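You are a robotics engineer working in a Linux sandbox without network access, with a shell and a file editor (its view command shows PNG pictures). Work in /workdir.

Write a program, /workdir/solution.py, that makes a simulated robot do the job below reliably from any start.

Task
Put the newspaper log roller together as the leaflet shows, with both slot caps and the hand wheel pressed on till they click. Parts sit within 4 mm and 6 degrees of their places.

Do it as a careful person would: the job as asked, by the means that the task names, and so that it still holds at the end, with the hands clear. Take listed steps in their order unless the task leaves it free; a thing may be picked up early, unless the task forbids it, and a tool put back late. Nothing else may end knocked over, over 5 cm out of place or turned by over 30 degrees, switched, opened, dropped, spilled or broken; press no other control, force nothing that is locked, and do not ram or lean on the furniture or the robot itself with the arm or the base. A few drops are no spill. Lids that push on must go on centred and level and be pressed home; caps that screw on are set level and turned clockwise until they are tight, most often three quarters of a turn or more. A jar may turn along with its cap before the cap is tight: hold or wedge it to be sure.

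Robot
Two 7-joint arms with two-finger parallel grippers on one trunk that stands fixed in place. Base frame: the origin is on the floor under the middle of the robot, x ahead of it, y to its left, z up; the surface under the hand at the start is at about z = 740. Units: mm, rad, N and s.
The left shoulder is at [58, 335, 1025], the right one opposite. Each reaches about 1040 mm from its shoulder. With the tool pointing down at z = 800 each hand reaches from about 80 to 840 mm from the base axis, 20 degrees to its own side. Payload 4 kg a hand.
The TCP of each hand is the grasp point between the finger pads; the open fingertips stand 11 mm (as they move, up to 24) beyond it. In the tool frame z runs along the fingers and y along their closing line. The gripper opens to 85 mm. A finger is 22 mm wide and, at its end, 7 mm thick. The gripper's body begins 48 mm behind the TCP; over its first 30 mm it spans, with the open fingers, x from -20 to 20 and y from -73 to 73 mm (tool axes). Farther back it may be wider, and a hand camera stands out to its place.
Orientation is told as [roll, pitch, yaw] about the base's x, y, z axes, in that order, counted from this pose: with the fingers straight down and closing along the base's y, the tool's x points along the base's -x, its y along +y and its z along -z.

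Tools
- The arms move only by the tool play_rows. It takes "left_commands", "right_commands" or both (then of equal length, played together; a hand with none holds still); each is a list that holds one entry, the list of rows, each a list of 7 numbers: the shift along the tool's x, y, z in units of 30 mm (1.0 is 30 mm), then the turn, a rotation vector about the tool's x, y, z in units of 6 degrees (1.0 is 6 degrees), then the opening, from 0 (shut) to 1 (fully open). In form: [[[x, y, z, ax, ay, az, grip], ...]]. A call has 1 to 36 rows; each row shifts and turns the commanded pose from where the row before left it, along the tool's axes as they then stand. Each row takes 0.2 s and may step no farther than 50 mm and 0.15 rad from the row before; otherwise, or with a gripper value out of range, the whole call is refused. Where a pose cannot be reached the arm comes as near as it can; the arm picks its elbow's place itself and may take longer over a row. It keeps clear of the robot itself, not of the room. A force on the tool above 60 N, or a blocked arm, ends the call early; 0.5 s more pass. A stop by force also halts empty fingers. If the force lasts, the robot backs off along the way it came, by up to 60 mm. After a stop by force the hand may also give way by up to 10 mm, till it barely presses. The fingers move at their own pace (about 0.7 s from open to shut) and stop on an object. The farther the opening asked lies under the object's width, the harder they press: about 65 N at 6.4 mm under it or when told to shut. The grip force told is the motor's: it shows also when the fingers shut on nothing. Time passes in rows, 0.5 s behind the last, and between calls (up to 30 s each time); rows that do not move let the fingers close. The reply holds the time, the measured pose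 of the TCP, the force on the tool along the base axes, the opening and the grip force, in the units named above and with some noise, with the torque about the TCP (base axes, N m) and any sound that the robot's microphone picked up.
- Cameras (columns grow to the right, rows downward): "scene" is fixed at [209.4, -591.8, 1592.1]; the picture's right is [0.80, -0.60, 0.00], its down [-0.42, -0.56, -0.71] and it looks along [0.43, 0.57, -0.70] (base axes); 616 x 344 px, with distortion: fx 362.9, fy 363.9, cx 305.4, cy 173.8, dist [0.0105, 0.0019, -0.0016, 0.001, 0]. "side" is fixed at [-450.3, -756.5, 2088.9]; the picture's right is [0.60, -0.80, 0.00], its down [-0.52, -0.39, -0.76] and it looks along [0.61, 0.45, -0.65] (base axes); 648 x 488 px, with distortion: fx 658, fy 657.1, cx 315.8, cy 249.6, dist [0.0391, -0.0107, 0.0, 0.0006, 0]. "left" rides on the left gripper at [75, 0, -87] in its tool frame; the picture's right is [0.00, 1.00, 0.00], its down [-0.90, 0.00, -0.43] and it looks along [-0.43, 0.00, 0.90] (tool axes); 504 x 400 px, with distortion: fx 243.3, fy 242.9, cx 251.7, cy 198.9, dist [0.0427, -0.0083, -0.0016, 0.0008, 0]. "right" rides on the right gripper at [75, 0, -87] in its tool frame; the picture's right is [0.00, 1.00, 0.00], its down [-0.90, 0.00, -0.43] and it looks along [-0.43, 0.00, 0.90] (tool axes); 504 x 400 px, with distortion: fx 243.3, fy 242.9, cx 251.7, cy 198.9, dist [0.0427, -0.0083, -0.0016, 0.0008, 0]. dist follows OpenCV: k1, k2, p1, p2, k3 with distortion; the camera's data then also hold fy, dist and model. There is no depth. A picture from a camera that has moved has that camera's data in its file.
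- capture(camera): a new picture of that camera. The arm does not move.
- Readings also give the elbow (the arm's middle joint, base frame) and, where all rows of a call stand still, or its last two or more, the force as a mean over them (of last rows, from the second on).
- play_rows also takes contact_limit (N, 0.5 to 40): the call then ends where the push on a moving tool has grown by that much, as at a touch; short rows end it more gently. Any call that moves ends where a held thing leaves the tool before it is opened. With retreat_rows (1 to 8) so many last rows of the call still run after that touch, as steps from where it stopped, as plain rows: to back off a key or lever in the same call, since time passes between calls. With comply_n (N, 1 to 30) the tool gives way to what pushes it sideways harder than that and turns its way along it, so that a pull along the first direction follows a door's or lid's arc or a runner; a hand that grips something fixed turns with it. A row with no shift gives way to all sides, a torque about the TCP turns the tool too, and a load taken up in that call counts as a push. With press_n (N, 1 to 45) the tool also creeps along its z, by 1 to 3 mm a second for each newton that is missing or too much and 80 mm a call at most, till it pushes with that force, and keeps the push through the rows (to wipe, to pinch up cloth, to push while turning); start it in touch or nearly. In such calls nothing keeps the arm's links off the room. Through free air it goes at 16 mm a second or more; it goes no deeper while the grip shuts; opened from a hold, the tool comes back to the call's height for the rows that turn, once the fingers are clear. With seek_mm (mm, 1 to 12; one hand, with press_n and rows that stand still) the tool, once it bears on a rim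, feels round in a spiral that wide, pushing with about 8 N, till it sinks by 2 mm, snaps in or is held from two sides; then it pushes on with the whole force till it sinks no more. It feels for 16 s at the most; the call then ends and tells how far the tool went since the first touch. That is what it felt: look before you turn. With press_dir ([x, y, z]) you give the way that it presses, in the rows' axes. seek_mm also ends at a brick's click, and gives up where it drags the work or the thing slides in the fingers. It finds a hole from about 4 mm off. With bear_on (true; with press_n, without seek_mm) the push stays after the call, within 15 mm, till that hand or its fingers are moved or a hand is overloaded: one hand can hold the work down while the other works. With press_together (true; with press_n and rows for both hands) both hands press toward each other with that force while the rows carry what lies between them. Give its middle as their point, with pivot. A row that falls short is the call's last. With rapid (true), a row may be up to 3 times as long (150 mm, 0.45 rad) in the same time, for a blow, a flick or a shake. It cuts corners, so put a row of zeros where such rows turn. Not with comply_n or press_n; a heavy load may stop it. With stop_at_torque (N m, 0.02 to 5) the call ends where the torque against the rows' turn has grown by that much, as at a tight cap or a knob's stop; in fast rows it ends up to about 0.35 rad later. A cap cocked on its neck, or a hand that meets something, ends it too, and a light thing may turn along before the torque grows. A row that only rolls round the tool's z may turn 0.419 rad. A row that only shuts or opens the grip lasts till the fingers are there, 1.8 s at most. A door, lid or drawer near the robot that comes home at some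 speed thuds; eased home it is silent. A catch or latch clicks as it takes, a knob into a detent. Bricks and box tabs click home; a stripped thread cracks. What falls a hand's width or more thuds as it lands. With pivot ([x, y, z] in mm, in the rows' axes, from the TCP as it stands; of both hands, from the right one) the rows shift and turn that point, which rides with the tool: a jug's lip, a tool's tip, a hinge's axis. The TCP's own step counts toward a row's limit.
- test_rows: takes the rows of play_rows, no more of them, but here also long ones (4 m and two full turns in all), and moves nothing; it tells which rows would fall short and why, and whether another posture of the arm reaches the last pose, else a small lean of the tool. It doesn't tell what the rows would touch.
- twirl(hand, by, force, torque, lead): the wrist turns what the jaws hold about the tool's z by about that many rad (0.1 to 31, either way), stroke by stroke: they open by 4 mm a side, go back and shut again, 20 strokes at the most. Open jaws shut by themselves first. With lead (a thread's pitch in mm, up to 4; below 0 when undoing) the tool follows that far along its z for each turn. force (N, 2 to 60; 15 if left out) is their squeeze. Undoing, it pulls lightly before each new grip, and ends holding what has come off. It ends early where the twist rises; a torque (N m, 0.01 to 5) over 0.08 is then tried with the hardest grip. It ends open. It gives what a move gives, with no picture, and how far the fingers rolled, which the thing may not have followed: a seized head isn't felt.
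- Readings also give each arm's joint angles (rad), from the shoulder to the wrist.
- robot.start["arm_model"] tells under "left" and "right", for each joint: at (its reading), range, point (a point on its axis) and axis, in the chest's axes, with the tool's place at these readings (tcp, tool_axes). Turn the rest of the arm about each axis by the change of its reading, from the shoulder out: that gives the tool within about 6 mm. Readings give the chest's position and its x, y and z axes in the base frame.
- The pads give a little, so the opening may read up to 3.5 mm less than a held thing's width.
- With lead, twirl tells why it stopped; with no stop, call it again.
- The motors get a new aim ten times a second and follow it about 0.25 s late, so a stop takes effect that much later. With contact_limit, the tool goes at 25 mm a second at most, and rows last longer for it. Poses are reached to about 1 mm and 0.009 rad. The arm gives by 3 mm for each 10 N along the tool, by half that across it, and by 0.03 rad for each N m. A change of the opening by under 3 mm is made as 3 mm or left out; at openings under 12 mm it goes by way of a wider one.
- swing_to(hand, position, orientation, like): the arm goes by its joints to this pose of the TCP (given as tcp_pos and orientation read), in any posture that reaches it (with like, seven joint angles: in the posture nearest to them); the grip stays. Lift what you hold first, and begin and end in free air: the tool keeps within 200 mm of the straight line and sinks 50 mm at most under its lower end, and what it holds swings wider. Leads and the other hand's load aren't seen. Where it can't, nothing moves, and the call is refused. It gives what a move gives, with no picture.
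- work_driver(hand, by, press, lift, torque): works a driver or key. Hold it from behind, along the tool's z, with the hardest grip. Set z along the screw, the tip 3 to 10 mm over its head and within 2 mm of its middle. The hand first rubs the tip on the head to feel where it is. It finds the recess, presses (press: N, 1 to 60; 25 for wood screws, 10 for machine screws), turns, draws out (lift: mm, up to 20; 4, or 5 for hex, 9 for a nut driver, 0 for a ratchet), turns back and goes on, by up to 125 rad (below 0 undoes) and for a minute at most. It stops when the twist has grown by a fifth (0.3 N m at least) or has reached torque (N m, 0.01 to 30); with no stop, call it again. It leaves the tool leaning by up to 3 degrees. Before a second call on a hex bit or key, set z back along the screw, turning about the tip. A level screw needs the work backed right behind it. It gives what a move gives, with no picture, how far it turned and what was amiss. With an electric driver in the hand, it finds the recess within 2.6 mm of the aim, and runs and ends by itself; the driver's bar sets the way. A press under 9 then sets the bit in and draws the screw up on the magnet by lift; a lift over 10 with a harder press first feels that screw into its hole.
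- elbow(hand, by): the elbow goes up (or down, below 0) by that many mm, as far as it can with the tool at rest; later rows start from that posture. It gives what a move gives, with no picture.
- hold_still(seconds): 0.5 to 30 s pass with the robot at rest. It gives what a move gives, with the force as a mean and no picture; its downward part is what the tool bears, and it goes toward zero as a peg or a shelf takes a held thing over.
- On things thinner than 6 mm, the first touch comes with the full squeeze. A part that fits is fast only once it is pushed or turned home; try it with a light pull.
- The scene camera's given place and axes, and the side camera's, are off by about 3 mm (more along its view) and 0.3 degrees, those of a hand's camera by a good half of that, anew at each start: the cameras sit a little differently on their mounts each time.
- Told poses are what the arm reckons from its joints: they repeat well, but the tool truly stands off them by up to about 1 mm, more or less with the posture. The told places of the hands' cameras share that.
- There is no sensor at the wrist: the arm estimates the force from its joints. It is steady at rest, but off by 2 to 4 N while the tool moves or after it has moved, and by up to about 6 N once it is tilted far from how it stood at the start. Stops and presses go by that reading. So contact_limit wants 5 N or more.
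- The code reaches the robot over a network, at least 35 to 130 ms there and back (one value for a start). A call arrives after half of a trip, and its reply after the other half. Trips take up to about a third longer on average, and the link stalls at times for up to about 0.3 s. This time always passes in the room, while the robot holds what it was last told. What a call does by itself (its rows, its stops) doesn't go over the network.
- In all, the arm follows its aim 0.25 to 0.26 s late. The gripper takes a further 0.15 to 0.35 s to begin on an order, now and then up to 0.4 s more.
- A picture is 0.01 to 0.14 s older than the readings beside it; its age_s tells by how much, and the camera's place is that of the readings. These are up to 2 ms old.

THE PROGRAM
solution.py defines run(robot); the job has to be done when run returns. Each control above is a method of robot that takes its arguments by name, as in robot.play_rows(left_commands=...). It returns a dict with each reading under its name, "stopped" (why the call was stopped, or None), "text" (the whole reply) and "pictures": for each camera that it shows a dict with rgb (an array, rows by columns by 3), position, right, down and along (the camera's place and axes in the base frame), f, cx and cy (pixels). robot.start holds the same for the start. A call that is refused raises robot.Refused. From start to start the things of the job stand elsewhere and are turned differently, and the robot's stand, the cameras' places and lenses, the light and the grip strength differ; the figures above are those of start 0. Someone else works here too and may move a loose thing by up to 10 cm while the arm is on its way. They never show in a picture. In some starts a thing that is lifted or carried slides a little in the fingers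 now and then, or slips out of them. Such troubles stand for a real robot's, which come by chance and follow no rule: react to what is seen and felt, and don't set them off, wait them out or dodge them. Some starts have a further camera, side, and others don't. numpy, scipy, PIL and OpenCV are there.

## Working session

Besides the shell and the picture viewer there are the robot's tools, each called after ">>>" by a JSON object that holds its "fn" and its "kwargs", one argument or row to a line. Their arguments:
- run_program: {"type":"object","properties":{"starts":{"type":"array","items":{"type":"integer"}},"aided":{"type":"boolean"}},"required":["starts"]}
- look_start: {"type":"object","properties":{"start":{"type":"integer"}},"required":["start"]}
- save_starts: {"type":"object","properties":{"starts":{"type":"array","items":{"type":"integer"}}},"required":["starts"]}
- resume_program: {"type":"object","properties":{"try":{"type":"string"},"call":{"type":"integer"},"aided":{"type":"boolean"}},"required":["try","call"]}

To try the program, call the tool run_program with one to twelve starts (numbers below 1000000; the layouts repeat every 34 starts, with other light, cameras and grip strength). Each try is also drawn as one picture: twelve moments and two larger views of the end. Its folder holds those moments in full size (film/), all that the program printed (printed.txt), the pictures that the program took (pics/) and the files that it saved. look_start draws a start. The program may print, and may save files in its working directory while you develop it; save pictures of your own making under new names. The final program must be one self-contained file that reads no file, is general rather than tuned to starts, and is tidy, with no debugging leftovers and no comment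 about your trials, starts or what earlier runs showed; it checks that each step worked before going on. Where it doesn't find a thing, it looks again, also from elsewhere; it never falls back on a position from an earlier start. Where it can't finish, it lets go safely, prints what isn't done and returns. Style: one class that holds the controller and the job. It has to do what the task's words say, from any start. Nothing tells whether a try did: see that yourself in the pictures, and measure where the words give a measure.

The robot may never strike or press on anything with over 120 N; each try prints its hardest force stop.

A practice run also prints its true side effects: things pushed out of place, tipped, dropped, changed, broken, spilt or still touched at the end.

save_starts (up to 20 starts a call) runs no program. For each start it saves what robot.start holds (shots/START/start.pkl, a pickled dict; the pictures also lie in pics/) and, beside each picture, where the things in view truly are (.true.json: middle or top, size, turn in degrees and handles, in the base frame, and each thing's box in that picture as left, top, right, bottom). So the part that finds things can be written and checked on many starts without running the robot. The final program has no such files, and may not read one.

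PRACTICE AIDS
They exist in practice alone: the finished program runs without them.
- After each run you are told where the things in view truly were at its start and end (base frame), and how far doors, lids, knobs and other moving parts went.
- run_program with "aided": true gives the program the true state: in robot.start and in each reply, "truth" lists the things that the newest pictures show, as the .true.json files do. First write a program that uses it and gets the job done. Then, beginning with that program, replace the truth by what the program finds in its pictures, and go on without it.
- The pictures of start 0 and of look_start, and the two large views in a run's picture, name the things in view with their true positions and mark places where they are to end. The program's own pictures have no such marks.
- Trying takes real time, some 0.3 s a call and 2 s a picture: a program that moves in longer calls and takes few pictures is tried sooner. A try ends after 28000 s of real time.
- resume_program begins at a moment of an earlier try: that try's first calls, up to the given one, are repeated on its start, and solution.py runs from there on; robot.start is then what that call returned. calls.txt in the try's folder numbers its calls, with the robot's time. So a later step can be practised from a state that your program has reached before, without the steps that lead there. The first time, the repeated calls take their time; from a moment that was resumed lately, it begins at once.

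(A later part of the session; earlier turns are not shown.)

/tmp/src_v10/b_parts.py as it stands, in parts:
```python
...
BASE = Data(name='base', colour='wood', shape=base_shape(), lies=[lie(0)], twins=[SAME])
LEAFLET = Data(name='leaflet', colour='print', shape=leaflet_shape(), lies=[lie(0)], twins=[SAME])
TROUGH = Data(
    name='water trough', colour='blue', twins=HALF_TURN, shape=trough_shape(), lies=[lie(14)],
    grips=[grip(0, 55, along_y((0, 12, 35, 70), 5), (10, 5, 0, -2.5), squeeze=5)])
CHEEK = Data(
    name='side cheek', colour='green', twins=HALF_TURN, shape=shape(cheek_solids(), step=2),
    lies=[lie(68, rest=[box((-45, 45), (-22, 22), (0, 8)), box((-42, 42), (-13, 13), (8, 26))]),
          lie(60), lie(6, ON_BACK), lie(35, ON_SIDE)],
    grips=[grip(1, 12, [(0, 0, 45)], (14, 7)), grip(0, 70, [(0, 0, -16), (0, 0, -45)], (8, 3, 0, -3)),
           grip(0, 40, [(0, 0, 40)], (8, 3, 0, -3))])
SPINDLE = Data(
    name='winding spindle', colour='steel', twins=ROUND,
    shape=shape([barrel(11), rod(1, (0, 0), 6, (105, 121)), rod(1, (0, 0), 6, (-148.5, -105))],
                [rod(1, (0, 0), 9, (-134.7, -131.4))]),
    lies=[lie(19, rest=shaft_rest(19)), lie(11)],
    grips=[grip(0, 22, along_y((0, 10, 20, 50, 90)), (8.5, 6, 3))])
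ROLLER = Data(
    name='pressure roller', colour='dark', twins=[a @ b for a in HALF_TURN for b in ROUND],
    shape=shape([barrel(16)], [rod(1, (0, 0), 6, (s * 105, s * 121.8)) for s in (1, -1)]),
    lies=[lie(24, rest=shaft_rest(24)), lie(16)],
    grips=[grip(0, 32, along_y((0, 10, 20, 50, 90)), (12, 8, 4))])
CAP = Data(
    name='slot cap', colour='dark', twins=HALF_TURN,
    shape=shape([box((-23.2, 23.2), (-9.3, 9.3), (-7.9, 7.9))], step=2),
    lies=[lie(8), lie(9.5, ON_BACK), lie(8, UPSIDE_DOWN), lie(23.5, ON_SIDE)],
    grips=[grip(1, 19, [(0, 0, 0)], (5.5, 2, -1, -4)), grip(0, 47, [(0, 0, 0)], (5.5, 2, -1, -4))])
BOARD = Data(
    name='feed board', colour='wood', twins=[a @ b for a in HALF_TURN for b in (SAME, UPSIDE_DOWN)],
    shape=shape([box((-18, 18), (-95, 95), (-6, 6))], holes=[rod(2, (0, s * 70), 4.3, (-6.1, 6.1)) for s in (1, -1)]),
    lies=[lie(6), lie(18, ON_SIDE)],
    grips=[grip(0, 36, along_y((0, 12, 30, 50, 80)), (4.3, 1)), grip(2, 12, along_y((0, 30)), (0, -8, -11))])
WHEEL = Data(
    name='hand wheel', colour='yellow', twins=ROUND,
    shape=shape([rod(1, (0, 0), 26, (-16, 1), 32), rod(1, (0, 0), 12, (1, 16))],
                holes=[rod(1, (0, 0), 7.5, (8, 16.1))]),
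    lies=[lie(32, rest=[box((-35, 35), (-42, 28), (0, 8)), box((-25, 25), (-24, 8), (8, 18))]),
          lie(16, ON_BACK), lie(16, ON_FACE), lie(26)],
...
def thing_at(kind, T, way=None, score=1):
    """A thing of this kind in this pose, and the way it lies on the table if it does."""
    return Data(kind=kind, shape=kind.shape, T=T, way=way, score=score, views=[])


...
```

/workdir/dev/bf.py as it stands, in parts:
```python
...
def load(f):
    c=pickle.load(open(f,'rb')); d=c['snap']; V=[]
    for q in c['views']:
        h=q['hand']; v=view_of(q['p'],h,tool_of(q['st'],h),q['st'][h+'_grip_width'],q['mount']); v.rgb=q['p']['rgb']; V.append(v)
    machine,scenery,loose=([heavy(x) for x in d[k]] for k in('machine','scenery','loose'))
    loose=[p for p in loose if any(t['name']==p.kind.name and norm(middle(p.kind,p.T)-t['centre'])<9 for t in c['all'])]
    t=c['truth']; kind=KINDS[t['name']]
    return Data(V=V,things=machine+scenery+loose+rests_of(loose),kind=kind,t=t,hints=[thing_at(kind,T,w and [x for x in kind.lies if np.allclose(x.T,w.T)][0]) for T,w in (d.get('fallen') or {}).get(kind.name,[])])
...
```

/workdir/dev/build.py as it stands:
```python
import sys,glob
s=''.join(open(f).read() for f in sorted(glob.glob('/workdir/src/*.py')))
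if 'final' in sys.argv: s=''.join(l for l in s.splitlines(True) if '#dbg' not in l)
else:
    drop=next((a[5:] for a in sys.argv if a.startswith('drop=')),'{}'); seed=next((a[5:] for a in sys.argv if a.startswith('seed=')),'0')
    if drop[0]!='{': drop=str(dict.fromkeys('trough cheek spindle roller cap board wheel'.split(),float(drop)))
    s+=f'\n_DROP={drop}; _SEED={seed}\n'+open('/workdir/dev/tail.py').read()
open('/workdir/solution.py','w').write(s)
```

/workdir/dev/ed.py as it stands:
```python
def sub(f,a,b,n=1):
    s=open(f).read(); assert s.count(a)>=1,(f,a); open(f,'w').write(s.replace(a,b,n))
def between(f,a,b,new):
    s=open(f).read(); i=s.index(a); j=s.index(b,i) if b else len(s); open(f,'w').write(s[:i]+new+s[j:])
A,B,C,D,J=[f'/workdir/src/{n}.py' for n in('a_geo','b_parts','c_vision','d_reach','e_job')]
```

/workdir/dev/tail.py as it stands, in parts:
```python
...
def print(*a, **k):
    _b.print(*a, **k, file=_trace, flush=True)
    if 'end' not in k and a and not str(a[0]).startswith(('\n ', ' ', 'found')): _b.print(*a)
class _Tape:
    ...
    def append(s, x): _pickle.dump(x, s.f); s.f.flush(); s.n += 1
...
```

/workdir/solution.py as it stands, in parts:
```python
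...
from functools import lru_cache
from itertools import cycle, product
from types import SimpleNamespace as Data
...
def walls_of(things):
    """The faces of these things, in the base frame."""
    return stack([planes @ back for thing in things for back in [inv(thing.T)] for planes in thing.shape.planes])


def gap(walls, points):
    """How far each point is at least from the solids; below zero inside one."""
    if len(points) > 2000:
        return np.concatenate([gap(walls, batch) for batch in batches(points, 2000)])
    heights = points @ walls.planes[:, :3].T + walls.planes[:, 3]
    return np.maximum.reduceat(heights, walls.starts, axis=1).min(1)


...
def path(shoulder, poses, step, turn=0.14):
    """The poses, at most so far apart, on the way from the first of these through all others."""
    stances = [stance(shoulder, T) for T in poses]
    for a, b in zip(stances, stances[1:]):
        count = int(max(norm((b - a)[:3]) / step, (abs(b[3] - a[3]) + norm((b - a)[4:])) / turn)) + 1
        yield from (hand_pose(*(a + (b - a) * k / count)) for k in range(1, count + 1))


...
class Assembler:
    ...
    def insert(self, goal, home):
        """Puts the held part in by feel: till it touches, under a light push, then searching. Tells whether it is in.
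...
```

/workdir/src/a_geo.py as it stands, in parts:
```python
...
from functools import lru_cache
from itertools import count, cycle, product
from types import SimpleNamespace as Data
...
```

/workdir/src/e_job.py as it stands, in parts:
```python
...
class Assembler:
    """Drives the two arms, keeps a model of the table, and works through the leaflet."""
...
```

```bash
cd /workdir && cat src/d_reach.py; cat dev/tail.py
```

```text
# Reaching and holding

DOWN = np.diag([-1.0, 1.0, -1.0, 1.0])
UPPER_ARM, FOREARM, WRIST = 420.7, 314.4, 309.5
OPEN = 85
SKEWS = np.array(sorted(range(-24, 25, 4), key=abs))
SKEW_TURNS = [np.array([turned(axis, skew) for skew in SKEWS]) for axis in (0, 1)]


def hand_pose(x, y, z, yaw, lean_x=0, lean_y=0):
    """The tool's pose: fingers down, turned by yaw, then leaned about the base's x and y."""
    return pose((x, y, z), (lean_x, lean_y, 0)) @ pose(turn=(0, 0, yaw)) @ DOWN


def arm_state(shoulder, tools):
    """For tool poses: the way from shoulder to wrist, the yaw that suits the wrist best, and the twist from it."""
    arm = tools[..., :3, 3] - WRIST * tools[..., :3, 2] - shoulder
    easy = np.arctan2(arm[..., 1], arm[..., 0]) + np.pi
    yaw = np.arctan2(-tools[..., 1, 0] - tools[..., 0, 1], tools[..., 1, 1] - tools[..., 0, 0])
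    return arm, easy, (yaw - easy + np.pi) % (2 * np.pi) - np.pi


def stance(shoulder, T):
    """The arguments of hand_pose() for this pose, with the yaw that the wrist can reach."""
    _, easy, twist = arm_state(shoulder, T)
    lean = np.cross(T[:3, 2], UP)
    lean *= np.arctan2(norm(lean), -T[2, 2]) / (norm(lean) + 1e-12)
    return np.r_[T[:3, 3], easy + twist, lean[:2]]


def corner(a, b, opposite):
    """The angle between two sides of a triangle."""
    return np.arccos(np.clip((a * a + b * b - opposite * opposite) / (2 * a * b), -1, 1))


def strain(shoulder, tools, most_twist=2.6):
    """How awkward these tool poses are for the arm; infinite where it cannot take them in its usual posture."""
    arm, _, twist = arm_state(shoulder, tools)
    stretch, level = norm(arm, axis=-1), norm(arm[..., :2], axis=-1)
    rise = np.arctan2(arm[..., 2], level)
    upper, fore = rise + corner(UPPER_ARM, stretch, FOREARM), rise - corner(FOREARM, stretch, UPPER_ARM)
    outward = (arm[..., :2] * tools[..., :2, 2]).sum(-1) / level
    onward = np.cos(fore) * outward + np.sin(fore) * tools[..., 2, 2]
    inward = np.sin(fore) * outward - np.cos(fore) * tools[..., 2, 2]
    lean = np.arccos(np.clip(-tools[..., 2, 2], -1, 1))
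    possible = ((stretch > 290) & (stretch < 726) & (upper < 1.42) & (inward > 0.15) & (onward > -0.39)
                & (lean < 1.15) & (np.abs(twist) < most_twist))
    return np.where(possible, (lean / 0.45) ** 2 + (twist / 2.2) ** 4 + np.maximum(stretch - 690, 0) / 50, np.inf)


def reaches(shoulder, T):
    return np.isfinite(strain(shoulder, T, np.pi))


def within_reach(shoulder, T):
    """This pose, leaned outward or inward as far as the arm needs it; unchanged if no lean helps."""
    axis = np.cross(T[:3, 3] - shoulder, UP)
    leans = np.outer(sorted(0.04 * np.arange(-15, 28), key=abs), axis / norm(axis))
    leaned = np.tile(T, (len(leans), 1, 1))
    leaned[:, :3, :3] = Rotation.from_rotvec(leans).as_matrix() @ T[:3, :3]
    return leaned[reaches(shoulder, leaned).argmax()]


def path(shoulder, poses, step, turn=0.14):
    """The poses, at most so far apart, on the way from the first of these through all others."""
    stances = [stance(shoulder, T) for T in poses]
    for a, b in zip(stances, stances[1:]):
        count = int(max(norm((b - a)[:3]) / step, (abs(b[3] - a[3]) + norm((b - a)[4:])) / turn)) + 1
        yield from (hand_pose(*(a + (b - a) * k / count)) for k in range(1, count + 1))


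def clearance(points, tools, things):
    """How near these points of the hand come to the things and the table, in any of these tool poses."""
    least = np.inf
    for tool in tools:
        placed = carry(tool, points)
        least = min(least, placed[:, 2].min() - TABLE)
        for thing in things:
            local = carry(inv(thing.T), placed)
            near = norm(local - thing.shape.centre, axis=1) < thing.shape.radius + 30
            if near.any():
                least = min(least, gap(thing.shape.walls, local[near]).min())
    return least


def route_for(shoulder, start, target, load, things):
    """That way to the target, straight or from one of its sides, on which the load passes the fewest tall things."""
    hazards = [(walls_of([thing]), corners[:, 2].min(), corners[:, 2].max() - TABLE)
               for thing in things for corners in [carry(thing.T, np.vstack(thing.shape.solids))]]

    def risk(route):
        shadows = np.vstack([carry(T, load) for T in route]) * (1, 1, 0)
        rooms = [(top, gap(walls, shadows + UP * (foot + 4)).reshape(len(route), -1).min(1))
                 for walls, foot, top in hazards]
        near = [(2 + top / 15) * np.clip(1 - room / 50, 0, 1) for top, room in rooms]
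        awkward = [1 if reaches(shoulder, within_reach(shoulder, T)) else 30 for T in route if not reaches(shoulder, T)]
        return len(route) + np.max(near, axis=0).sum() + sum(awkward)

    sides = [shifted(target, carry(turned(2, yaw), (distance, 0, 0)))
             for yaw, distance in product(range(0, 360, 45), (110, 190))]
    detours = [[], *([side] for side in sides), *([shifted(start, (side - start)[:3, 3]), side] for side in sides)]
    return min(([start, *path(shoulder, [start, *detour, target], 25)] for detour in detours), key=risk)


def way_out(start, points, things):
    """The least level shift after which these points of a hand and its load can rise freely; none if none helps."""
    for distance, yaw in [(0, 0), *product((12, 24, 36, 48), range(0, 360, 45))]:
        aside = carry(turned(2, yaw), (distance, 0, 0))
        shifts = [aside + UP * height for height in range(8, 140, 8)] + [aside / 2 + UP * 8]
        if all(clearance(points, [shifted(start, shift)], things) > min(distance, 2) - 1 for shift in shifts):
            return aside
    return np.zeros(3)


def strokes(shoulder, part, things):
    """The ways to push a part into the open with the shut fingertips, each as a merit, a first pose and a shift."""
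    fingers, outline, walls = hand_points(0), carry(part.T, part.shape.points), walls_of(things)
    middle, height = carry(part.T, part.shape.centre), outline[:, 2].max() - TABLE
    easy = arm_state(shoulder, pose(middle) @ DOWN)[1]
    for heading, twist, share in product(range(0, 360, 30), (0, -1.6, 1.6), (0.5, 0.75, 0.9)):
        shift = carry(turned(2, heading), (55, 0, 0))
        rooms = [gap(walls, outline + shift * k / 4).min() for k in range(5)]
        tool = within_reach(shoulder, hand_pose(*(middle - shift), easy + twist))
        tips = carry(tool, fingers[fingers[:, 2] > 0])
        into = (*middle[:2], TABLE + share * height) - tips[tips[:, 2] < tips[:, 2].min() + 1.5].mean(0)
        behind = next(into - shift * k / 40 for k in count()
                      if gap(walls_of([part]), tips + into - shift * k / 40).min() > 1)
        poses = np.array([shifted(tool, behind + step) for step in (UP * 50, UP * 20, 0, shift / 2, shift)])
        if (min(rooms) > min(rooms[0], 10) - 1 and reaches(shoulder, poses).all()
                and clearance(fingers, poses, things) > 1):
            yield min(rooms[-1], 40) - norm(middle + shift - shoulder) / 5 - 20 * share, poses[2], shift


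def grasps(kind, hold):
    """The tool's poses in a part's axes for this way to hold it, square and askew, each with a cost.

    A grasp is watched if the hand's camera sees the part's end.
    """
    across, outline = np.eye(3)[hold.axis], np.vstack(kind.shape.body[:1] if kind is SPINDLE else kind.shape.body)
    poses, costs, watched = [], [], []
    for point, (rank, bite), side, angle in product(hold.points, enumerate(hold.bites), (1, -1), range(0, 360, 6)):
        z = turned(hold.axis, angle)[:3, :3] @ np.roll(across, 1)
        T = pose(z * (bite - tip_reach(hold.width)))
        T[:3, :3] = np.column_stack([np.cross(side * across, z), side * across, z])
        poses.append(shifted(SKEW_TURNS[hold.axis != 1] @ T, point))
        costs.append(rank + abs(point[1]) / 30 + (hold is not kind.grips[0]))
        corners = carry(inv(poses[-1][0]), outline) - CAMERA
        watched.append((corners[:, 0] < 0.16 * corners[:, 2]).all())
    return Data(hold=hold, T=np.array(poses), cost=np.array(costs), watched=np.array(watched))


def effort(shoulder, width, tools, shift):
    """The strain of gripping in these poses and of moving on by the shift; infinite where the table is in the way."""
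    result = np.maximum(strain(shoulder, tools), strain(shoulder, shifted(tools, shift)))
    points = hand_points(width)
    possible = tools[np.isfinite(result)]
    lowest = (possible[:, 2, :3] @ points[ConvexHull(points).vertices].T).min(1) + possible[:, 2, 3]
    result[np.isfinite(result)] += np.where(lowest > TABLE + 1.5, 0, np.inf)
    return result


def plans(shoulders, ways, part, goal):
    """The grasps with which an arm reaches both the part and its goal, each with its easiest poses at both ends.

    A part that is not in a holder may be taken with the pads a little askew; it mostly rights itself between them.
    """
    twins = np.array(part.kind.twins)
    count = 1 if part.way and part.way.rest else len(SKEWS)
    skew_costs = (SKEWS[:count] / 5) ** 2
    for way, hand in product(ways, HANDS):
        for batch in batches(np.flatnonzero(way.watched | bool(goal.lie)), 100):
            shoulder, width = shoulders[hand], way.hold.width
            ends = effort(shoulder, width, goal.T @ twins @ way.T[batch, :1], -goal.way * (goal.depth + 7))
            batch, ends = (values[np.isfinite(ends.min(1))] for values in (batch, ends))
            starts = effort(shoulder, width, part.T @ twins[:, None] @ way.T[batch, None, :count], UP * 25) + skew_costs
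            for k, start, end in zip(batch, starts, ends):
                if np.isfinite(least := way.cost[k] + start.min() + end.min() + apart(part.T, goal.T)[0] / 100):
                    yield Data(hand=hand, shoulder=shoulder, part=part, goal=goal, hold=way.hold, skewed=way.T[k],
                               cost=least, starts=start - start.min(), ends=end - end.min())


def completed(plan, things, openings):
    """Gives the plan its easiest poses in which the hand touches nothing else; None if there are none.

    For each pose that was tried on the part, openings keeps how wide the fingers can be there.
    """
    width, goal, twins = plan.hold.width, plan.goal, plan.part.kind.twins
    others = [thing for thing in things if thing is not plan.part]
    rise = [UP * height for height in (0, 12, 30, 60)]

    def free(opening, tool, shifts, obstacles, margin):
        return all(clearance(hand_points(opening), [shifted(tool, shift)], obstacles) > margin for shift in shifts)

    def widest(tool):
        if tool.tobytes() not in openings:
            sizes = np.minimum(width + np.array([26, 18, 12]), OPEN).tolist() * free(width, tool, rise[:1], others, 1.5)
            openings[tool.tobytes()] = next((size for size in sizes if free(size, tool, rise, things, 2)), None)
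        return openings[tool.tobytes()]

    def arrives(twin, grasp):
        tool = shifted(goal.T @ twin @ grasp, UP * goal.let_go)
        shifts = rise + [-goal.way * (goal.depth + 7)]
        return reaches(plan.shoulder, tool) and free(width + 5, tool, shifts, others, 1.5)

    def cheapest(costs, count):
        order = np.column_stack(np.unravel_index(np.argsort(costs, axis=None)[:count], costs.shape))
        return [(costs[tuple(index)], *index) for index in order if costs[tuple(index)] < np.inf]

    for first, turn, skew in cheapest(plan.starts, 30):
        plan.take = twins[turn] @ plan.skewed[skew]
        if opening := widest(plan.part.T @ plan.take):
            options = plan.skewed[sorted({0, skew})]
            for second, turn in cheapest(plan.ends, 4):
                if all(arrives(twins[turn], grasp) for grasp in options):
                    plan.twin, plan.opening, plan.gripped = twins[turn], opening, list(inv(options))
                    plan.cost += first + second
                    return plan
            break
    return None


def easiest(options, things, openings):
    """The completed plan of the least cost among these, or None."""
    best = None
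    for plan in sorted(options, key=lambda option: option.cost)[:2000]:
        if best and plan.cost >= best.cost:
            break
        if completed(plan, things, openings) and (best is None or plan.cost < best.cost):
            best = plan
    return best


# ---- development recorder (not part of the final program)
import pickle as _pickle, time as _time, builtins as _b
_trace = open('trace.txt', 'w')
def print(*a, **k):
    _b.print(*a, **k, file=_trace, flush=True)
    if 'end' not in k and a and not str(a[0]).startswith(('\n ', ' ', 'found')): _b.print(*a)
class _Tape:
    def __init__(s, name): s.f, s.n = open(name, 'wb'), 0
    def append(s, x): _pickle.dump(x, s.f); s.f.flush(); s.n += 1
    def __len__(s): return s.n
class _Recorder:
    def __init__(s, robot):
        s._r = robot; s.start = robot.start; s.Refused = robot.Refused; s.log = _Tape('log.pkl'); s.log.append(('start', {}, robot.start))
    def __getattr__(s, name):
        def call(**kw):
            r = getattr(s._r, name)(**kw); s.log.append((name, kw, r)); return r
        return call

_snaps = _Tape('snap.pkl')
_look = Assembler.look
def _light(t):
    if t is None: return None
    d = dict(T=getattr(t, 'T', None))
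    if t.kind.name != 'rest': d.update(kind=t.kind.name, way=None if getattr(t, 'way', None) is None else [w is t.way for w in t.kind.lies].index(True))
    else: d.update(rest=[k.name for k in (CHEEK, SPINDLE, ROLLER, WHEEL) if k.lies[0].rest is t.kind][0])
    if hasattr(t, 'gripped'): d.update(gripped=t.gripped, in_hand=t.in_hand, hold=[g is t.hold for g in t.kind.grips].index(True))
    return d
def _hooked(self, *a, **k):
    import sys
    v = _look(self, *a, **k)
    _snaps.append(dict(call=len(self.robot.log) - 1, by=sys._getframe(1).f_code.co_name, hand=self.hand, mounts=dict(self.mounts), held=_light(self.held),
                       machine=[_light(t) for t in self.machine], scenery=[_light(t) for t in self.scenery], loose=[_light(t) for t in self.loose], fallen={k: [(T, None) for T, w in v] for k, v in self.fallen.items()}))
    return v
Assembler.look = _hooked
_travel = Assembler.travel
def _dropping(self, target):
    # practice only: lets a share of the loads fall on the way
    if not (self.held and _DROP) or getattr(self.held, 'tested', 0): return _travel(self, target)
    self.held.tested = 1
    if not hasattr(self, '_rng'): self._rng = np.random.default_rng(int(abs(self.robot.start['left_tcp_pos'][0] * 1000 + self.robot.start['right_tcp_pos'][1] * 10)) + _SEED); self._dropped = {}
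    n = len(self.machine)
    if self._dropped.get(n) or self._rng.random() > _DROP.get(self.held.kind.name.split()[1], 0): return _travel(self, target)
    self._dropped[n] = 1; play = self.play; width = self.held.hold.width
    def broken(changes, **k):
        at = int(self._rng.uniform(_DROP.get('late', 0), _DROP.get('early', 1)) * len(changes)); start = max(0, at - 8)
        if start: play(changes[:start])
        rows = [[*(T[:3, 3] / 30).tolist(), *(turn_of(T) / np.radians(6)).tolist(), (self.openings[self.hand] if i < at - 1 else width + 14) / OPEN] for i, T in list(enumerate(changes))[start:at + 5]]
        self.state = self.robot.play_rows(**{f'{self.hand}_commands': [rows]})
        print(' DROPPED', self.held.kind.name, at, len(changes), self.tool()[:3, 3].round()); return 'dropped'
    self.play = broken
    try: _travel(self, target)
    finally: del self.play
Assembler.travel = _dropping
_insert = Assembler.insert
def _hovering(self, goal, home):
    # practice only: lets a share of the loads fall just before they go in
    if not hasattr(self, '_rng2'): self._rng2 = np.random.default_rng(int(abs(self.robot.start['left_tcp_pos'][0] * 1000)) + _SEED); self._hover = {}
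    n, rng = len(self.machine), self._rng2
    if not goal.lie and not self._hover.get(n) and rng.random() < _DROP.get('h' + goal.kind.name.split()[1], 0):
        self.move(shifted(self.aims[self.hand], np.r_[rng.normal(0, 2.5, 2), rng.uniform(0, 20)]) @ turned(2, rng.normal(0, 2)), step=10)
        self.jaws(self.held.hold.width + 8); print(' DROPPED', goal.kind.name, 'hover'); self._hover[n] = 1; self.check_load()
    if not goal.lie: self._hover[n] = 1
    return _insert(self, goal, home)
Assembler.insert = _hovering
if 'nopress' in _DROP:
    _press = Assembler.press
    Assembler.press = lambda self, *a: None if self.held else _press(self, *a)
_run = run
def run(robot):
    global _rec
    _rec = rec = _Recorder(robot); t0 = _time.process_time()
    try: _run(rec)
    finally:
        import resource; print('cpu', round(_time.process_time() - t0, 1), 'calls', len(rec.log), 'pictures', len(_snaps), 'MB', resource.getrusage(0).ru_maxrss // 1024)
```

```bash
cd /workdir && cp -r src /tmp/src_v11 && python3 - <<'E'
import sys; sys.path.insert(0,'dev')
from ed import *
sub(A,'from itertools import count, cycle, product','from itertools import cycle, product')
sub(D,"""        behind = next(into - shift * k / 40 for k in count()
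                      if gap(walls_of([part]), tips + into - shift * k / 40).min() > 1)
""","""        behind = next(place for place in into - np.outer(np.arange(200) / 40, shift)
                      if gap(walls_of([part]), tips + place).min() > 1)
""")
sub(D,"(0.5, 0.75, 0.9)","(0.5, 0.75, 0.88)")
E
python3 dev/build.py drop="{'cheek':.5,'spindle':.7,'roller':.7,'board':.3,'cap':.35,'trough':.2,'late':.25}" seed=5 && python3 -c "import ast;ast.parse(open('solution.py').read())"; ls; ls tries | tail -5
```

```text
cases
closes
dev
firsts
pics
runs
shots
solution.py
src
start0
trace.txt
viewls: cannot access 'tries': No such file or directory
```

>>> {"fn": "run_program", "kwargs": {
  "starts": [155],
  "aided": true
}}

```text
start 155: the program ran to its end; ended at 1190 s after 563 calls; force stops 0; side effects: none; picture: runs/037_start155/film.png
truly, at the start (base frame, mm): side cheek middle [703.0, 412.0, 808.0], turned -84.0 degrees; side cheek middle [708.0, 361.0, 808.0], turned -84.0 degrees; water trough middle [590.0, 184.0, 754.0], turned 28.0 degrees; feed board middle [656.0, 524.0, 746.0], turned 157.0 degrees; winding spindle middle [693.0, -198.0, 759.0], turned -93.0 degrees; pressure roller middle [677.0, -253.0, 764.0], turned -93.0 degrees; slot cap middle [452.0, 348.0, 748.0], turned 64.0 degrees; slot cap middle [759.0, 278.0, 748.0], turned 161.0 degrees; hand wheel middle [805.0, -375.0, 772.0], turned 7.0 degrees; shaft rest middle [678.0, -225.0, 752.0], turned -93.0 degrees
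truly, at the end (base frame, mm): side cheek middle [690.0, 112.0, 818.0], turned -90.0 degrees; side cheek middle [690.0, -112.0, 818.0], turned -90.0 degrees; water trough middle [690.0, 0.0, 772.0], turned -90.0 degrees; feed board middle [630.0, 0.0, 809.0], turned 90.0 degrees; winding spindle middle [690.0, -14.0, 820.0], turned 0.0 degrees; pressure roller middle [690.0, 0.0, 846.0], turned -180.0 degrees; slot cap middle [690.0, 113.0, 876.0], turned 90.0 degrees; slot cap middle [690.0, -112.0, 876.0], turned 90.0 degrees; hand wheel middle [691.0, -151.0, 820.0], turned -180.0 degrees
the winding spindle has left the fingers; looking again
the winding spindle has left the fingers; looking again
the pressure roller has left the fingers; looking again
the feed board has left the fingers; looking again
the feed board has left the fingers; looking again
The log roller is put together.
cpu 249.0 calls 564 pictures 158 MB 378
```

```bash
cd /workdir && grep -n -E "DROPPED|TROUBLE|nudge|found|STOPOVER|aside" runs/037_start155/trace.txt | cut -c1-260; echo; grep -n -E "DROPPED|TROUBLE|nudge|found|STOPOVER|aside" runs/036_start155/trace.txt | cut -c1-260 | head -20
```

```text
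1:found [('rough', [592.0, 187.0, 754.0], 0, 0.79), ('cheek', [704.0, 414.0, 808.0], 0, 0.86), ('cheek', [710.0, 362.0, 808.0], 0, 0.83), ('wheel', [807.0, -372.0, 772.0], 0, 0.83), ('oller', [679.0, -250.0, 764.0], 0, 0.73), ('indle', [681.0, -195.0, 759.0], 
45: TROUBLE 224.2 stopped in row 17 (right hand): the held thing left the tool; the commanded pose is now the measured one None 0.0 122
46:found [('wheel', [807.0, -373.0, 772.0], 0, 0.89), ('oller', [678.0, -251.0, 764.0], 0, 0.8), ('board', [658.0, 527.0, 746.0], 0, 0.93), ('t cap', [760.0, 279.0, 748.0], 0, 0.92), ('t cap', [454.0, 350.0, 748.0], 0, 0.96), ('indle', [526.0, -11.0, 751.0], 1
49:   seen 0.72 0.72 [3.8 1.1]   seen 0.7 0.62 [1.1 0.3] DROPPED winding spindle 14 16 [687. -18. 936.]
51: TROUBLE 381.7 None None 36.9 171
52:found [('wheel', [807.0, -372.0, 772.0], 0, 0.9), ('oller', [679.0, -250.0, 764.0], 0, 0.8), ('board', [659.0, 528.0, 746.0], 0, 0.95), ('t cap', [761.0, 280.0, 748.0], 0, 0.97), ('t cap', [455.0, 351.0, 748.0], 0, 0.95), ('indle', [648.0, 3.0, 784.0], None
63:   seen 0.86 0.86 [2.5 0. ]   seen 0.82 0.93 [0.7 0.1] DROPPED pressure roller 7 16 [690. -35. 940.]
65: TROUBLE 564.0 None None 46.3 237
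66:found [('wheel', [806.0, -372.0, 772.0], 0, 0.92), ('board', [659.0, 527.0, 746.0], 0, 0.96), ('t cap', [761.0, 280.0, 748.0], 0, 0.96), ('t cap', [455.0, 350.0, 748.0], 0, 0.99), ('oller', [795.0, -246.0, 766.0], None, 0.68)]
71:   seen 0.84 0.89 [0.2 3. ]found [('wheel', [806.0, -373.0, 772.0], 0, 0.91), ('board', [659.0, 527.0, 746.0], 0, 0.91), ('t cap', [761.0, 280.0, 748.0], 0, 0.98), ('t cap', [455.0, 350.0, 748.0], 0, 0.98), ('oller', [797.0, -245.0, 769.0], None, 0.89)]
108: TROUBLE 886.1 stopped in row 6 (left hand): the held thing left the tool; the commanded pose is now the measured one None 0.0 392
109:found [('wheel', [807.0, -372.0, 772.0], 0, 0.92), ('board', [634.0, 478.0, 746.0], 0, 0.74)]
112:   seen 1.0 1.0 [0.5 0.1]   seen 0.98 0.98 [0.4 0.2] DROPPED feed board 8 26 [526. 212. 812.]
114: TROUBLE 972.0 None None 49.7 438
115:found [('wheel', [807.0, -372.0, 772.0], 0, 0.94), ('board', [564.0, 325.0, 746.0], 0, 0.88)]

1:found [('rough', [592.0, 186.0, 754.0], 0, 0.8), ('cheek', [704.0, 414.0, 808.0], 0, 0.84), ('cheek', [710.0, 362.0, 808.0], 0, 0.82), ('wheel', [807.0, -372.0, 772.0], 0, 0.85), ('oller', [679.0, -251.0, 764.0], 0, 0.74), ('indle', [681.0, -196.0, 759.0], 0
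43:   seen 0.86 0.86 [0.1 0.1]   seen 0.85 0.92 [0.6 0.1] DROPPED pressure roller 14 16 [690.  23. 936.]
45: TROUBLE 240.7 None None 46.3 128
46:found [('wheel', [807.0, -373.0, 772.0], 0, 0.91), ('board', [659.0, 526.0, 746.0], 0, 0.93), ('t cap', [761.0, 279.0, 748.0], 0, 0.99), ('t cap', [455.0, 350.0, 748.0], 0, 0.97), ('oller', [885.0, -67.0, 752.0], None, 0.63)]
48: TROUBLE 322.1 None None 85.3 163
49:found [('wheel', [807.0, -373.0, 772.0], 0, 0.91), ('board', [659.0, 527.0, 746.0], 0, 0.95), ('t cap', [761.0, 280.0, 748.0], 0, 0.97), ('t cap', [455.0, 350.0, 748.0], 0, 0.94), ('oller', [887.0, -66.0, 756.0], None, 0.75)]
51: TROUBLE 402.3 None None 85.3 190
52:found [('wheel', [807.0, -373.0, 772.0], 0, 0.93), ('board', [659.0, 527.0, 746.0], 0, 0.95), ('t cap', [761.0, 280.0, 748.0], 0, 0.96), ('t cap', [455.0, 350.0, 748.0], 0, 0.98), ('oller', [886.0, -66.0, 757.0], None, 0.75)]
54: TROUBLE 466.9 None None 85.3 217
55:found [('wheel', [807.0, -373.0, 772.0], 0, 0.89), ('board', [658.0, 527.0, 746.0], 0, 0.94), ('t cap', [761.0, 279.0, 748.0], 0, 0.98), ('t cap', [455.0, 350.0, 748.0], 0, 0.98), ('oller', [886.0, -66.0, 757.0], None, 0.88)]
57: TROUBLE 532.8 None None 85.3 244
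58:found [('wheel', [807.0, -372.0, 772.0], 0, 0.91), ('board', [659.0, 527.0, 746.0], 0, 0.96), ('t cap', [761.0, 280.0, 748.0], 0, 0.99), ('t cap', [455.0, 350.0, 748.0], 0, 0.98), ('oller', [887.0, -66.0, 753.0], None, 0.79)]
60: TROUBLE 597.6 None None 85.3 273
61:found [('wheel', [807.0, -373.0, 772.0], 0, 0.93), ('board', [659.0, 526.0, 746.0], 0, 0.96), ('t cap', [761.0, 280.0, 748.0], 0, 0.97), ('t cap', [455.0, 350.0, 748.0], 0, 0.98), ('oller', [887.0, -66.0, 756.0], None, 0.71)]
63: TROUBLE 664.7 None None 85.3 301
64:found [('wheel', [807.0, -373.0, 772.0], 0, 0.91), ('board', [658.0, 526.0, 746.0], 0, 0.94), ('t cap', [761.0, 279.0, 748.0], 0, 0.98), ('t cap', [454.0, 350.0, 748.0], 0, 0.97), ('oller', [886.0, -66.0, 757.0], None, 0.88)]
66: TROUBLE 732.0 None None 85.3 329
67:found [('wheel', [807.0, -373.0, 772.0], 0, 0.92), ('board', [659.0, 527.0, 746.0], 0, 0.97), ('t cap', [761.0, 280.0, 748.0], 0, 0.97), ('t cap', [455.0, 350.0, 748.0], 0, 0.94), ('oller', [887.0, -66.0, 757.0], None, 0.76)]
69: TROUBLE 797.8 None None 85.3 356
70:found [('wheel', [807.0, -373.0, 772.0], 0, 0.94), ('board', [659.0, 527.0, 746.0], 0, 0.95), ('t cap', [761.0, 280.0, 748.0], 0, 0.98), ('t cap', [455.0, 350.0, 748.0], 0, 0.98), ('oller', [886.0, -66.0, 757.0], None, 0.76)]
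```

```bash
cd /workdir && cat dev/exp.py; echo ----; cat dev/p2.py; echo ---; sed -n 120,135p runs/036_start155/calls.txt | cut -c1-200; sed -n 155,170p runs/036_start155/calls.txt | cut -c1-200
```

```text
import sys,glob
s=''.join(open(f).read() for f in sorted(glob.glob('/workdir/src/*.py')))
open('/workdir/solution.py','w').write(s+'\n'+open(sys.argv[1]).read()+open('/workdir/dev/tail.py').read())
----
# the planner, offline, on the state at the first survey picture after a given "no way" trouble
from s0 import *
def state(r,call):
    s=next(snaps(r,lambda d:d['call']>call and d['by']=='survey')); A=Assembler(Data(start=log(r)[0][2])); A.machine,A.scenery,A.loose,A.fallen=s.machine,s.scenery,s.loose,s.fallen
    step=STEPS[len(A.machine)-1]; base=A.machine[0].T; return A,Data(**{**vars(step),'T':base@step.T,'way':base[:3,:3]@step.way})
if __name__=='__main__':
  for r in sorted(r for a in sys.argv[1:] for r in glob.glob(f'runs/{a}*')):
    T=open(r+'/trace.txt').read().split('\n')
    for a,b in zip(T,T[1:]):
        if 'no way' in a:
            try: A,goal=state(r,int(b.split()[-1]))
            except (StopIteration,FileNotFoundError): continue
            p=[p for p in A.loose if p.kind is goal.kind][0]; t0=time.process_time()
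            try: plan=A.choose(goal,False); res=f'{plan.hand} cost {plan.cost:.1f} open {plan.opening} stop {bool(plan.goal.lie)}'
            except RuntimeError as e: res='NO WAY'
            print(r[5:],b.split()[-1],p.kind.name,(p.T[:3,3]-A.machine[0].T[:3,3]).round(),p.T[:3,1].round(2),p.way and [w is p.way for w in p.kind.lies].index(True),res,round(time.process_time()-t0,1))
---
120 227.3 s capture
121 231.0 s play_rows
122 231.1 s capture
123 232.5 s play_rows
124 234.4 s play_rows
125 235.6 s play_rows
126 238.1 s play_rows
127 240.7 s play_rows
128 242.2 s play_rows
129 243.4 s play_rows
130 244.3 s play_rows
131 245.9 s play_rows
132 252.5 s play_rows
133 256.7 s play_rows
134 256.8 s capture
135 259.5 s play_rows
155 312.0 s play_rows
156 312.1 s capture
157 315.3 s play_rows
158 315.3 s capture
159 318.7 s play_rows
160 318.8 s capture
161 322.1 s play_rows
162 322.2 s capture
163 353.1 s play_rows
164 354.4 s play_rows
165 355.4 s play_rows
166 356.3 s play_rows
167 363.1 s play_rows
168 366.8 s play_rows
169 366.9 s capture
170 369.4 s play_rows
```

```bash
cd /workdir && cat dev/s0.py | head -40; cat > /tmp/mkexp.py <<'E'
import sys; sys.path.insert(0,'/workdir/dev')
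from s0 import *
import pickle, base64
r,call=sys.argv[1],int(sys.argv[2])
import logs
d=None
f=open(r+'/snap.pkl','rb'); S=[]
while True:
    try: S.append(pickle.load(f))
    except EOFError: break
d=next(x for x in S if x['call']>call and x['by']=='survey'); h=[x for x in S if x['call']<=call+1][-1]['hand']
open('/tmp/exp1.py','w').write(f'''
import pickle as _p, base64 as _64
_D=_p.loads(_64.b64decode({base64.b64encode(pickle.dumps(d))!r}))
def _thing(t):
    K={{k.name:k for k in (BASE,LEAFLET,TROUGH,CHEEK,SPINDLE,ROLLER,CAP,BOARD,WHEEL)}}
    if 'rest' in t: return thing_at(K[t['rest']].lies[0].rest,t['T'])
    return thing_at(K[t['kind']],t['T'],None if t['way'] is None else K[t['kind']].lies[t['way']])
def _stock(self):
    self.machine,self.scenery,self.loose=([_thing(t) for t in _D[k]] for k in ('machine','scenery','loose'))
    self.mounts,self.fallen,self.hand=_D['mounts'],_D['fallen'],{h!r}
    self._skip=len(self.machine)-1
Assembler.take_stock=_stock
_fit=Assembler.fit_part
def _fit2(self,goal):
    if self._skip: self._skip-=1; return
    _fit(self,goal)
Assembler.fit_part=_fit2
_DROP={{}}; _SEED=0
''')
print(h,d['call'],[(t.get('kind'),t['T'][:3,3].round()) for t in d['loose']])
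E
python3 /tmp/mkexp.py runs/036_start155 162 && cp /tmp/mkexp.py dev/mkexp.py && python3 dev/exp.py /tmp/exp1.py
```

```text
# snapshots of a run, as objects
import sys,time,glob; sys.path.insert(0,'dev')
from logs import *
exec(''.join(open(f'src/{n}.py').read() for n in ('a_geo','b_parts','c_vision','d_reach','e_job')))
np.set_printoptions(suppress=True,precision=1,linewidth=200)
KINDS={k.name:k for k in (TROUGH,CHEEK,WHEEL,ROLLER,SPINDLE,BOARD,CAP,BASE,LEAFLET)}
def tool_of(st,h):
    T=pose(st[h+'_tcp_pos']); T[:3,:3]=Rotation.from_euler('xyz',st[h+'_orientation']).as_matrix(); return T@DOWN
def heavy(d):
    if d is None: return None
    if 'rest' in d: return thing_at(KINDS[d['rest']].lies[0].rest,d['T'])
    k=KINDS[d['kind']]
    if 'gripped' in d: return Data(kind=k,shape=k.shape,hold=k.grips[d['hold']],gripped=d['gripped'],in_hand=d['in_hand'])
    return thing_at(k,d['T'],None if d['way'] is None else k.lies[d['way']])
def snaps(run,keep=lambda d:True):
    L=log(run)
    for n,d in enumerate(tape(run+'/snap.pkl')):
        d['n']=n
        if not keep(d): continue
        h=d['hand']; r=L[d['call']][2]; st=next(x[2] for x in L[d['call']::-1] if 't' in x[2]); p=r['pictures'][h]
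        v=view_of(p,h,tool_of(st,h),st[h+'_grip_width'],d['mounts'][h]); v.rgb=p['rgb']
        yield Data(run=run,n=n,call=d['call'],by=d['by'],hand=h,view=v,tool=v.gripper.T,st=st,truth=r.get('truth') or [],held=heavy(d['held']),mounts=d['mounts'],fallen=d.get('fallen'),**{k:[heavy(x) for x in d[k]] for k in('machine','scenery','loose')})
def middle(kind,T): return carry(T,(0,-14,0) if kind is SPINDLE else (0,0,0))
def true_of(s,kind,T):
    c=[t for t in s.truth if t['name']==kind.name]
    return min(c,key=lambda t:norm(t['centre']-middle(kind,T))) if c else None
def true_base(s): 
    p=s.machine[0].T[:3,3]; return np.array([round((p[0]-640)/50)*50+640,round(p[1]/50)*50,740.])
def draw(v,things,s=2,others=None,gamma=.8,at=None,size=100):
    im=cv2.resize(v.rgb[...,::-1],None,fx=s,fy=s,interpolation=cv2.INTER_CUBIC); im=(255*(im/255)**gamma).astype(np.uint8)
    for t in things:
        P,_,_=edges_in_sight(v,t,things if others is None else others)
        if len(P):
            for u in project(v,P): cv2.circle(im,tuple(np.round(((u+.5)*s-.5)*16).astype(int)),12,(0,0,255),-1,cv2.LINE_AA,4)
    if at is not None:
        x,y=(project(v,np.array([at],float))[0]*s).astype(int); r=size*s; im=np.pad(im,((r,r),(r,r),(0,0)))[max(y,0):max(y,0)+2*r,max(x,0):max(x,0)+2*r]
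        im=np.pad(im,((0,2*r-im.shape[0]),(0,2*r-im.shape[1]),(0,0)))
    return np.ascontiguousarray(im)
def label(im,t): cv2.putText(im,t,(4,14),0,.45,(0,255,255),1); return im
def tile(ims,cols,out='view/a.png'):
right 169 [('hand wheel', array([ 807., -373.,  772.])), ('feed board', array([659., 526., 746.])), ('slot cap', array([761., 279., 748.])), ('slot cap', array([455., 350., 748.])), ('pressure roller', array([885., -67., 752.]))]
```

>>> {"fn": "resume_program", "kwargs": {
  "try": "036_start155",
  "call": 161,
  "aided": true
}}

```text
start 155: the program ran to its end; ended at 879 s after 259 calls; force stops 0; side effects: none; picture: runs/038_start155/film.png
truly, at the start (base frame, mm): side cheek middle [703.0, 412.0, 808.0], turned -84.0 degrees; side cheek middle [708.0, 361.0, 808.0], turned -84.0 degrees; water trough middle [590.0, 184.0, 754.0], turned 28.0 degrees; feed board middle [656.0, 524.0, 746.0], turned 157.0 degrees; winding spindle middle [693.0, -198.0, 759.0], turned -93.0 degrees; pressure roller middle [677.0, -253.0, 764.0], turned -93.0 degrees; slot cap middle [452.0, 348.0, 748.0], turned 64.0 degrees; slot cap middle [759.0, 278.0, 748.0], turned 161.0 degrees; hand wheel middle [805.0, -375.0, 772.0], turned 7.0 degrees; shaft rest middle [678.0, -225.0, 752.0], turned -93.0 degrees
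truly, at the end (base frame, mm): side cheek middle [690.0, 112.0, 818.0], turned -90.0 degrees; side cheek middle [690.0, -112.0, 818.0], turned -90.0 degrees; water trough middle [690.0, -1.0, 772.0], turned -90.0 degrees; feed board middle [630.0, 0.0, 809.0], turned 90.0 degrees; winding spindle middle [690.0, -14.0, 820.0], turned -180.0 degrees; pressure roller middle [691.0, 0.0, 846.0], turned 180.0 degrees; slot cap middle [690.0, 113.0, 876.0], turned 90.0 degrees; slot cap middle [690.0, -112.0, 876.0], turned 90.0 degrees; hand wheel middle [690.0, -151.0, 820.0], turned -180.0 degrees
there was no way to take the pressure roller up; looking again
the pressure roller has left the fingers; looking again
The log roller is put together.
cpu 85.7 calls 260 pictures 60 MB 275
```

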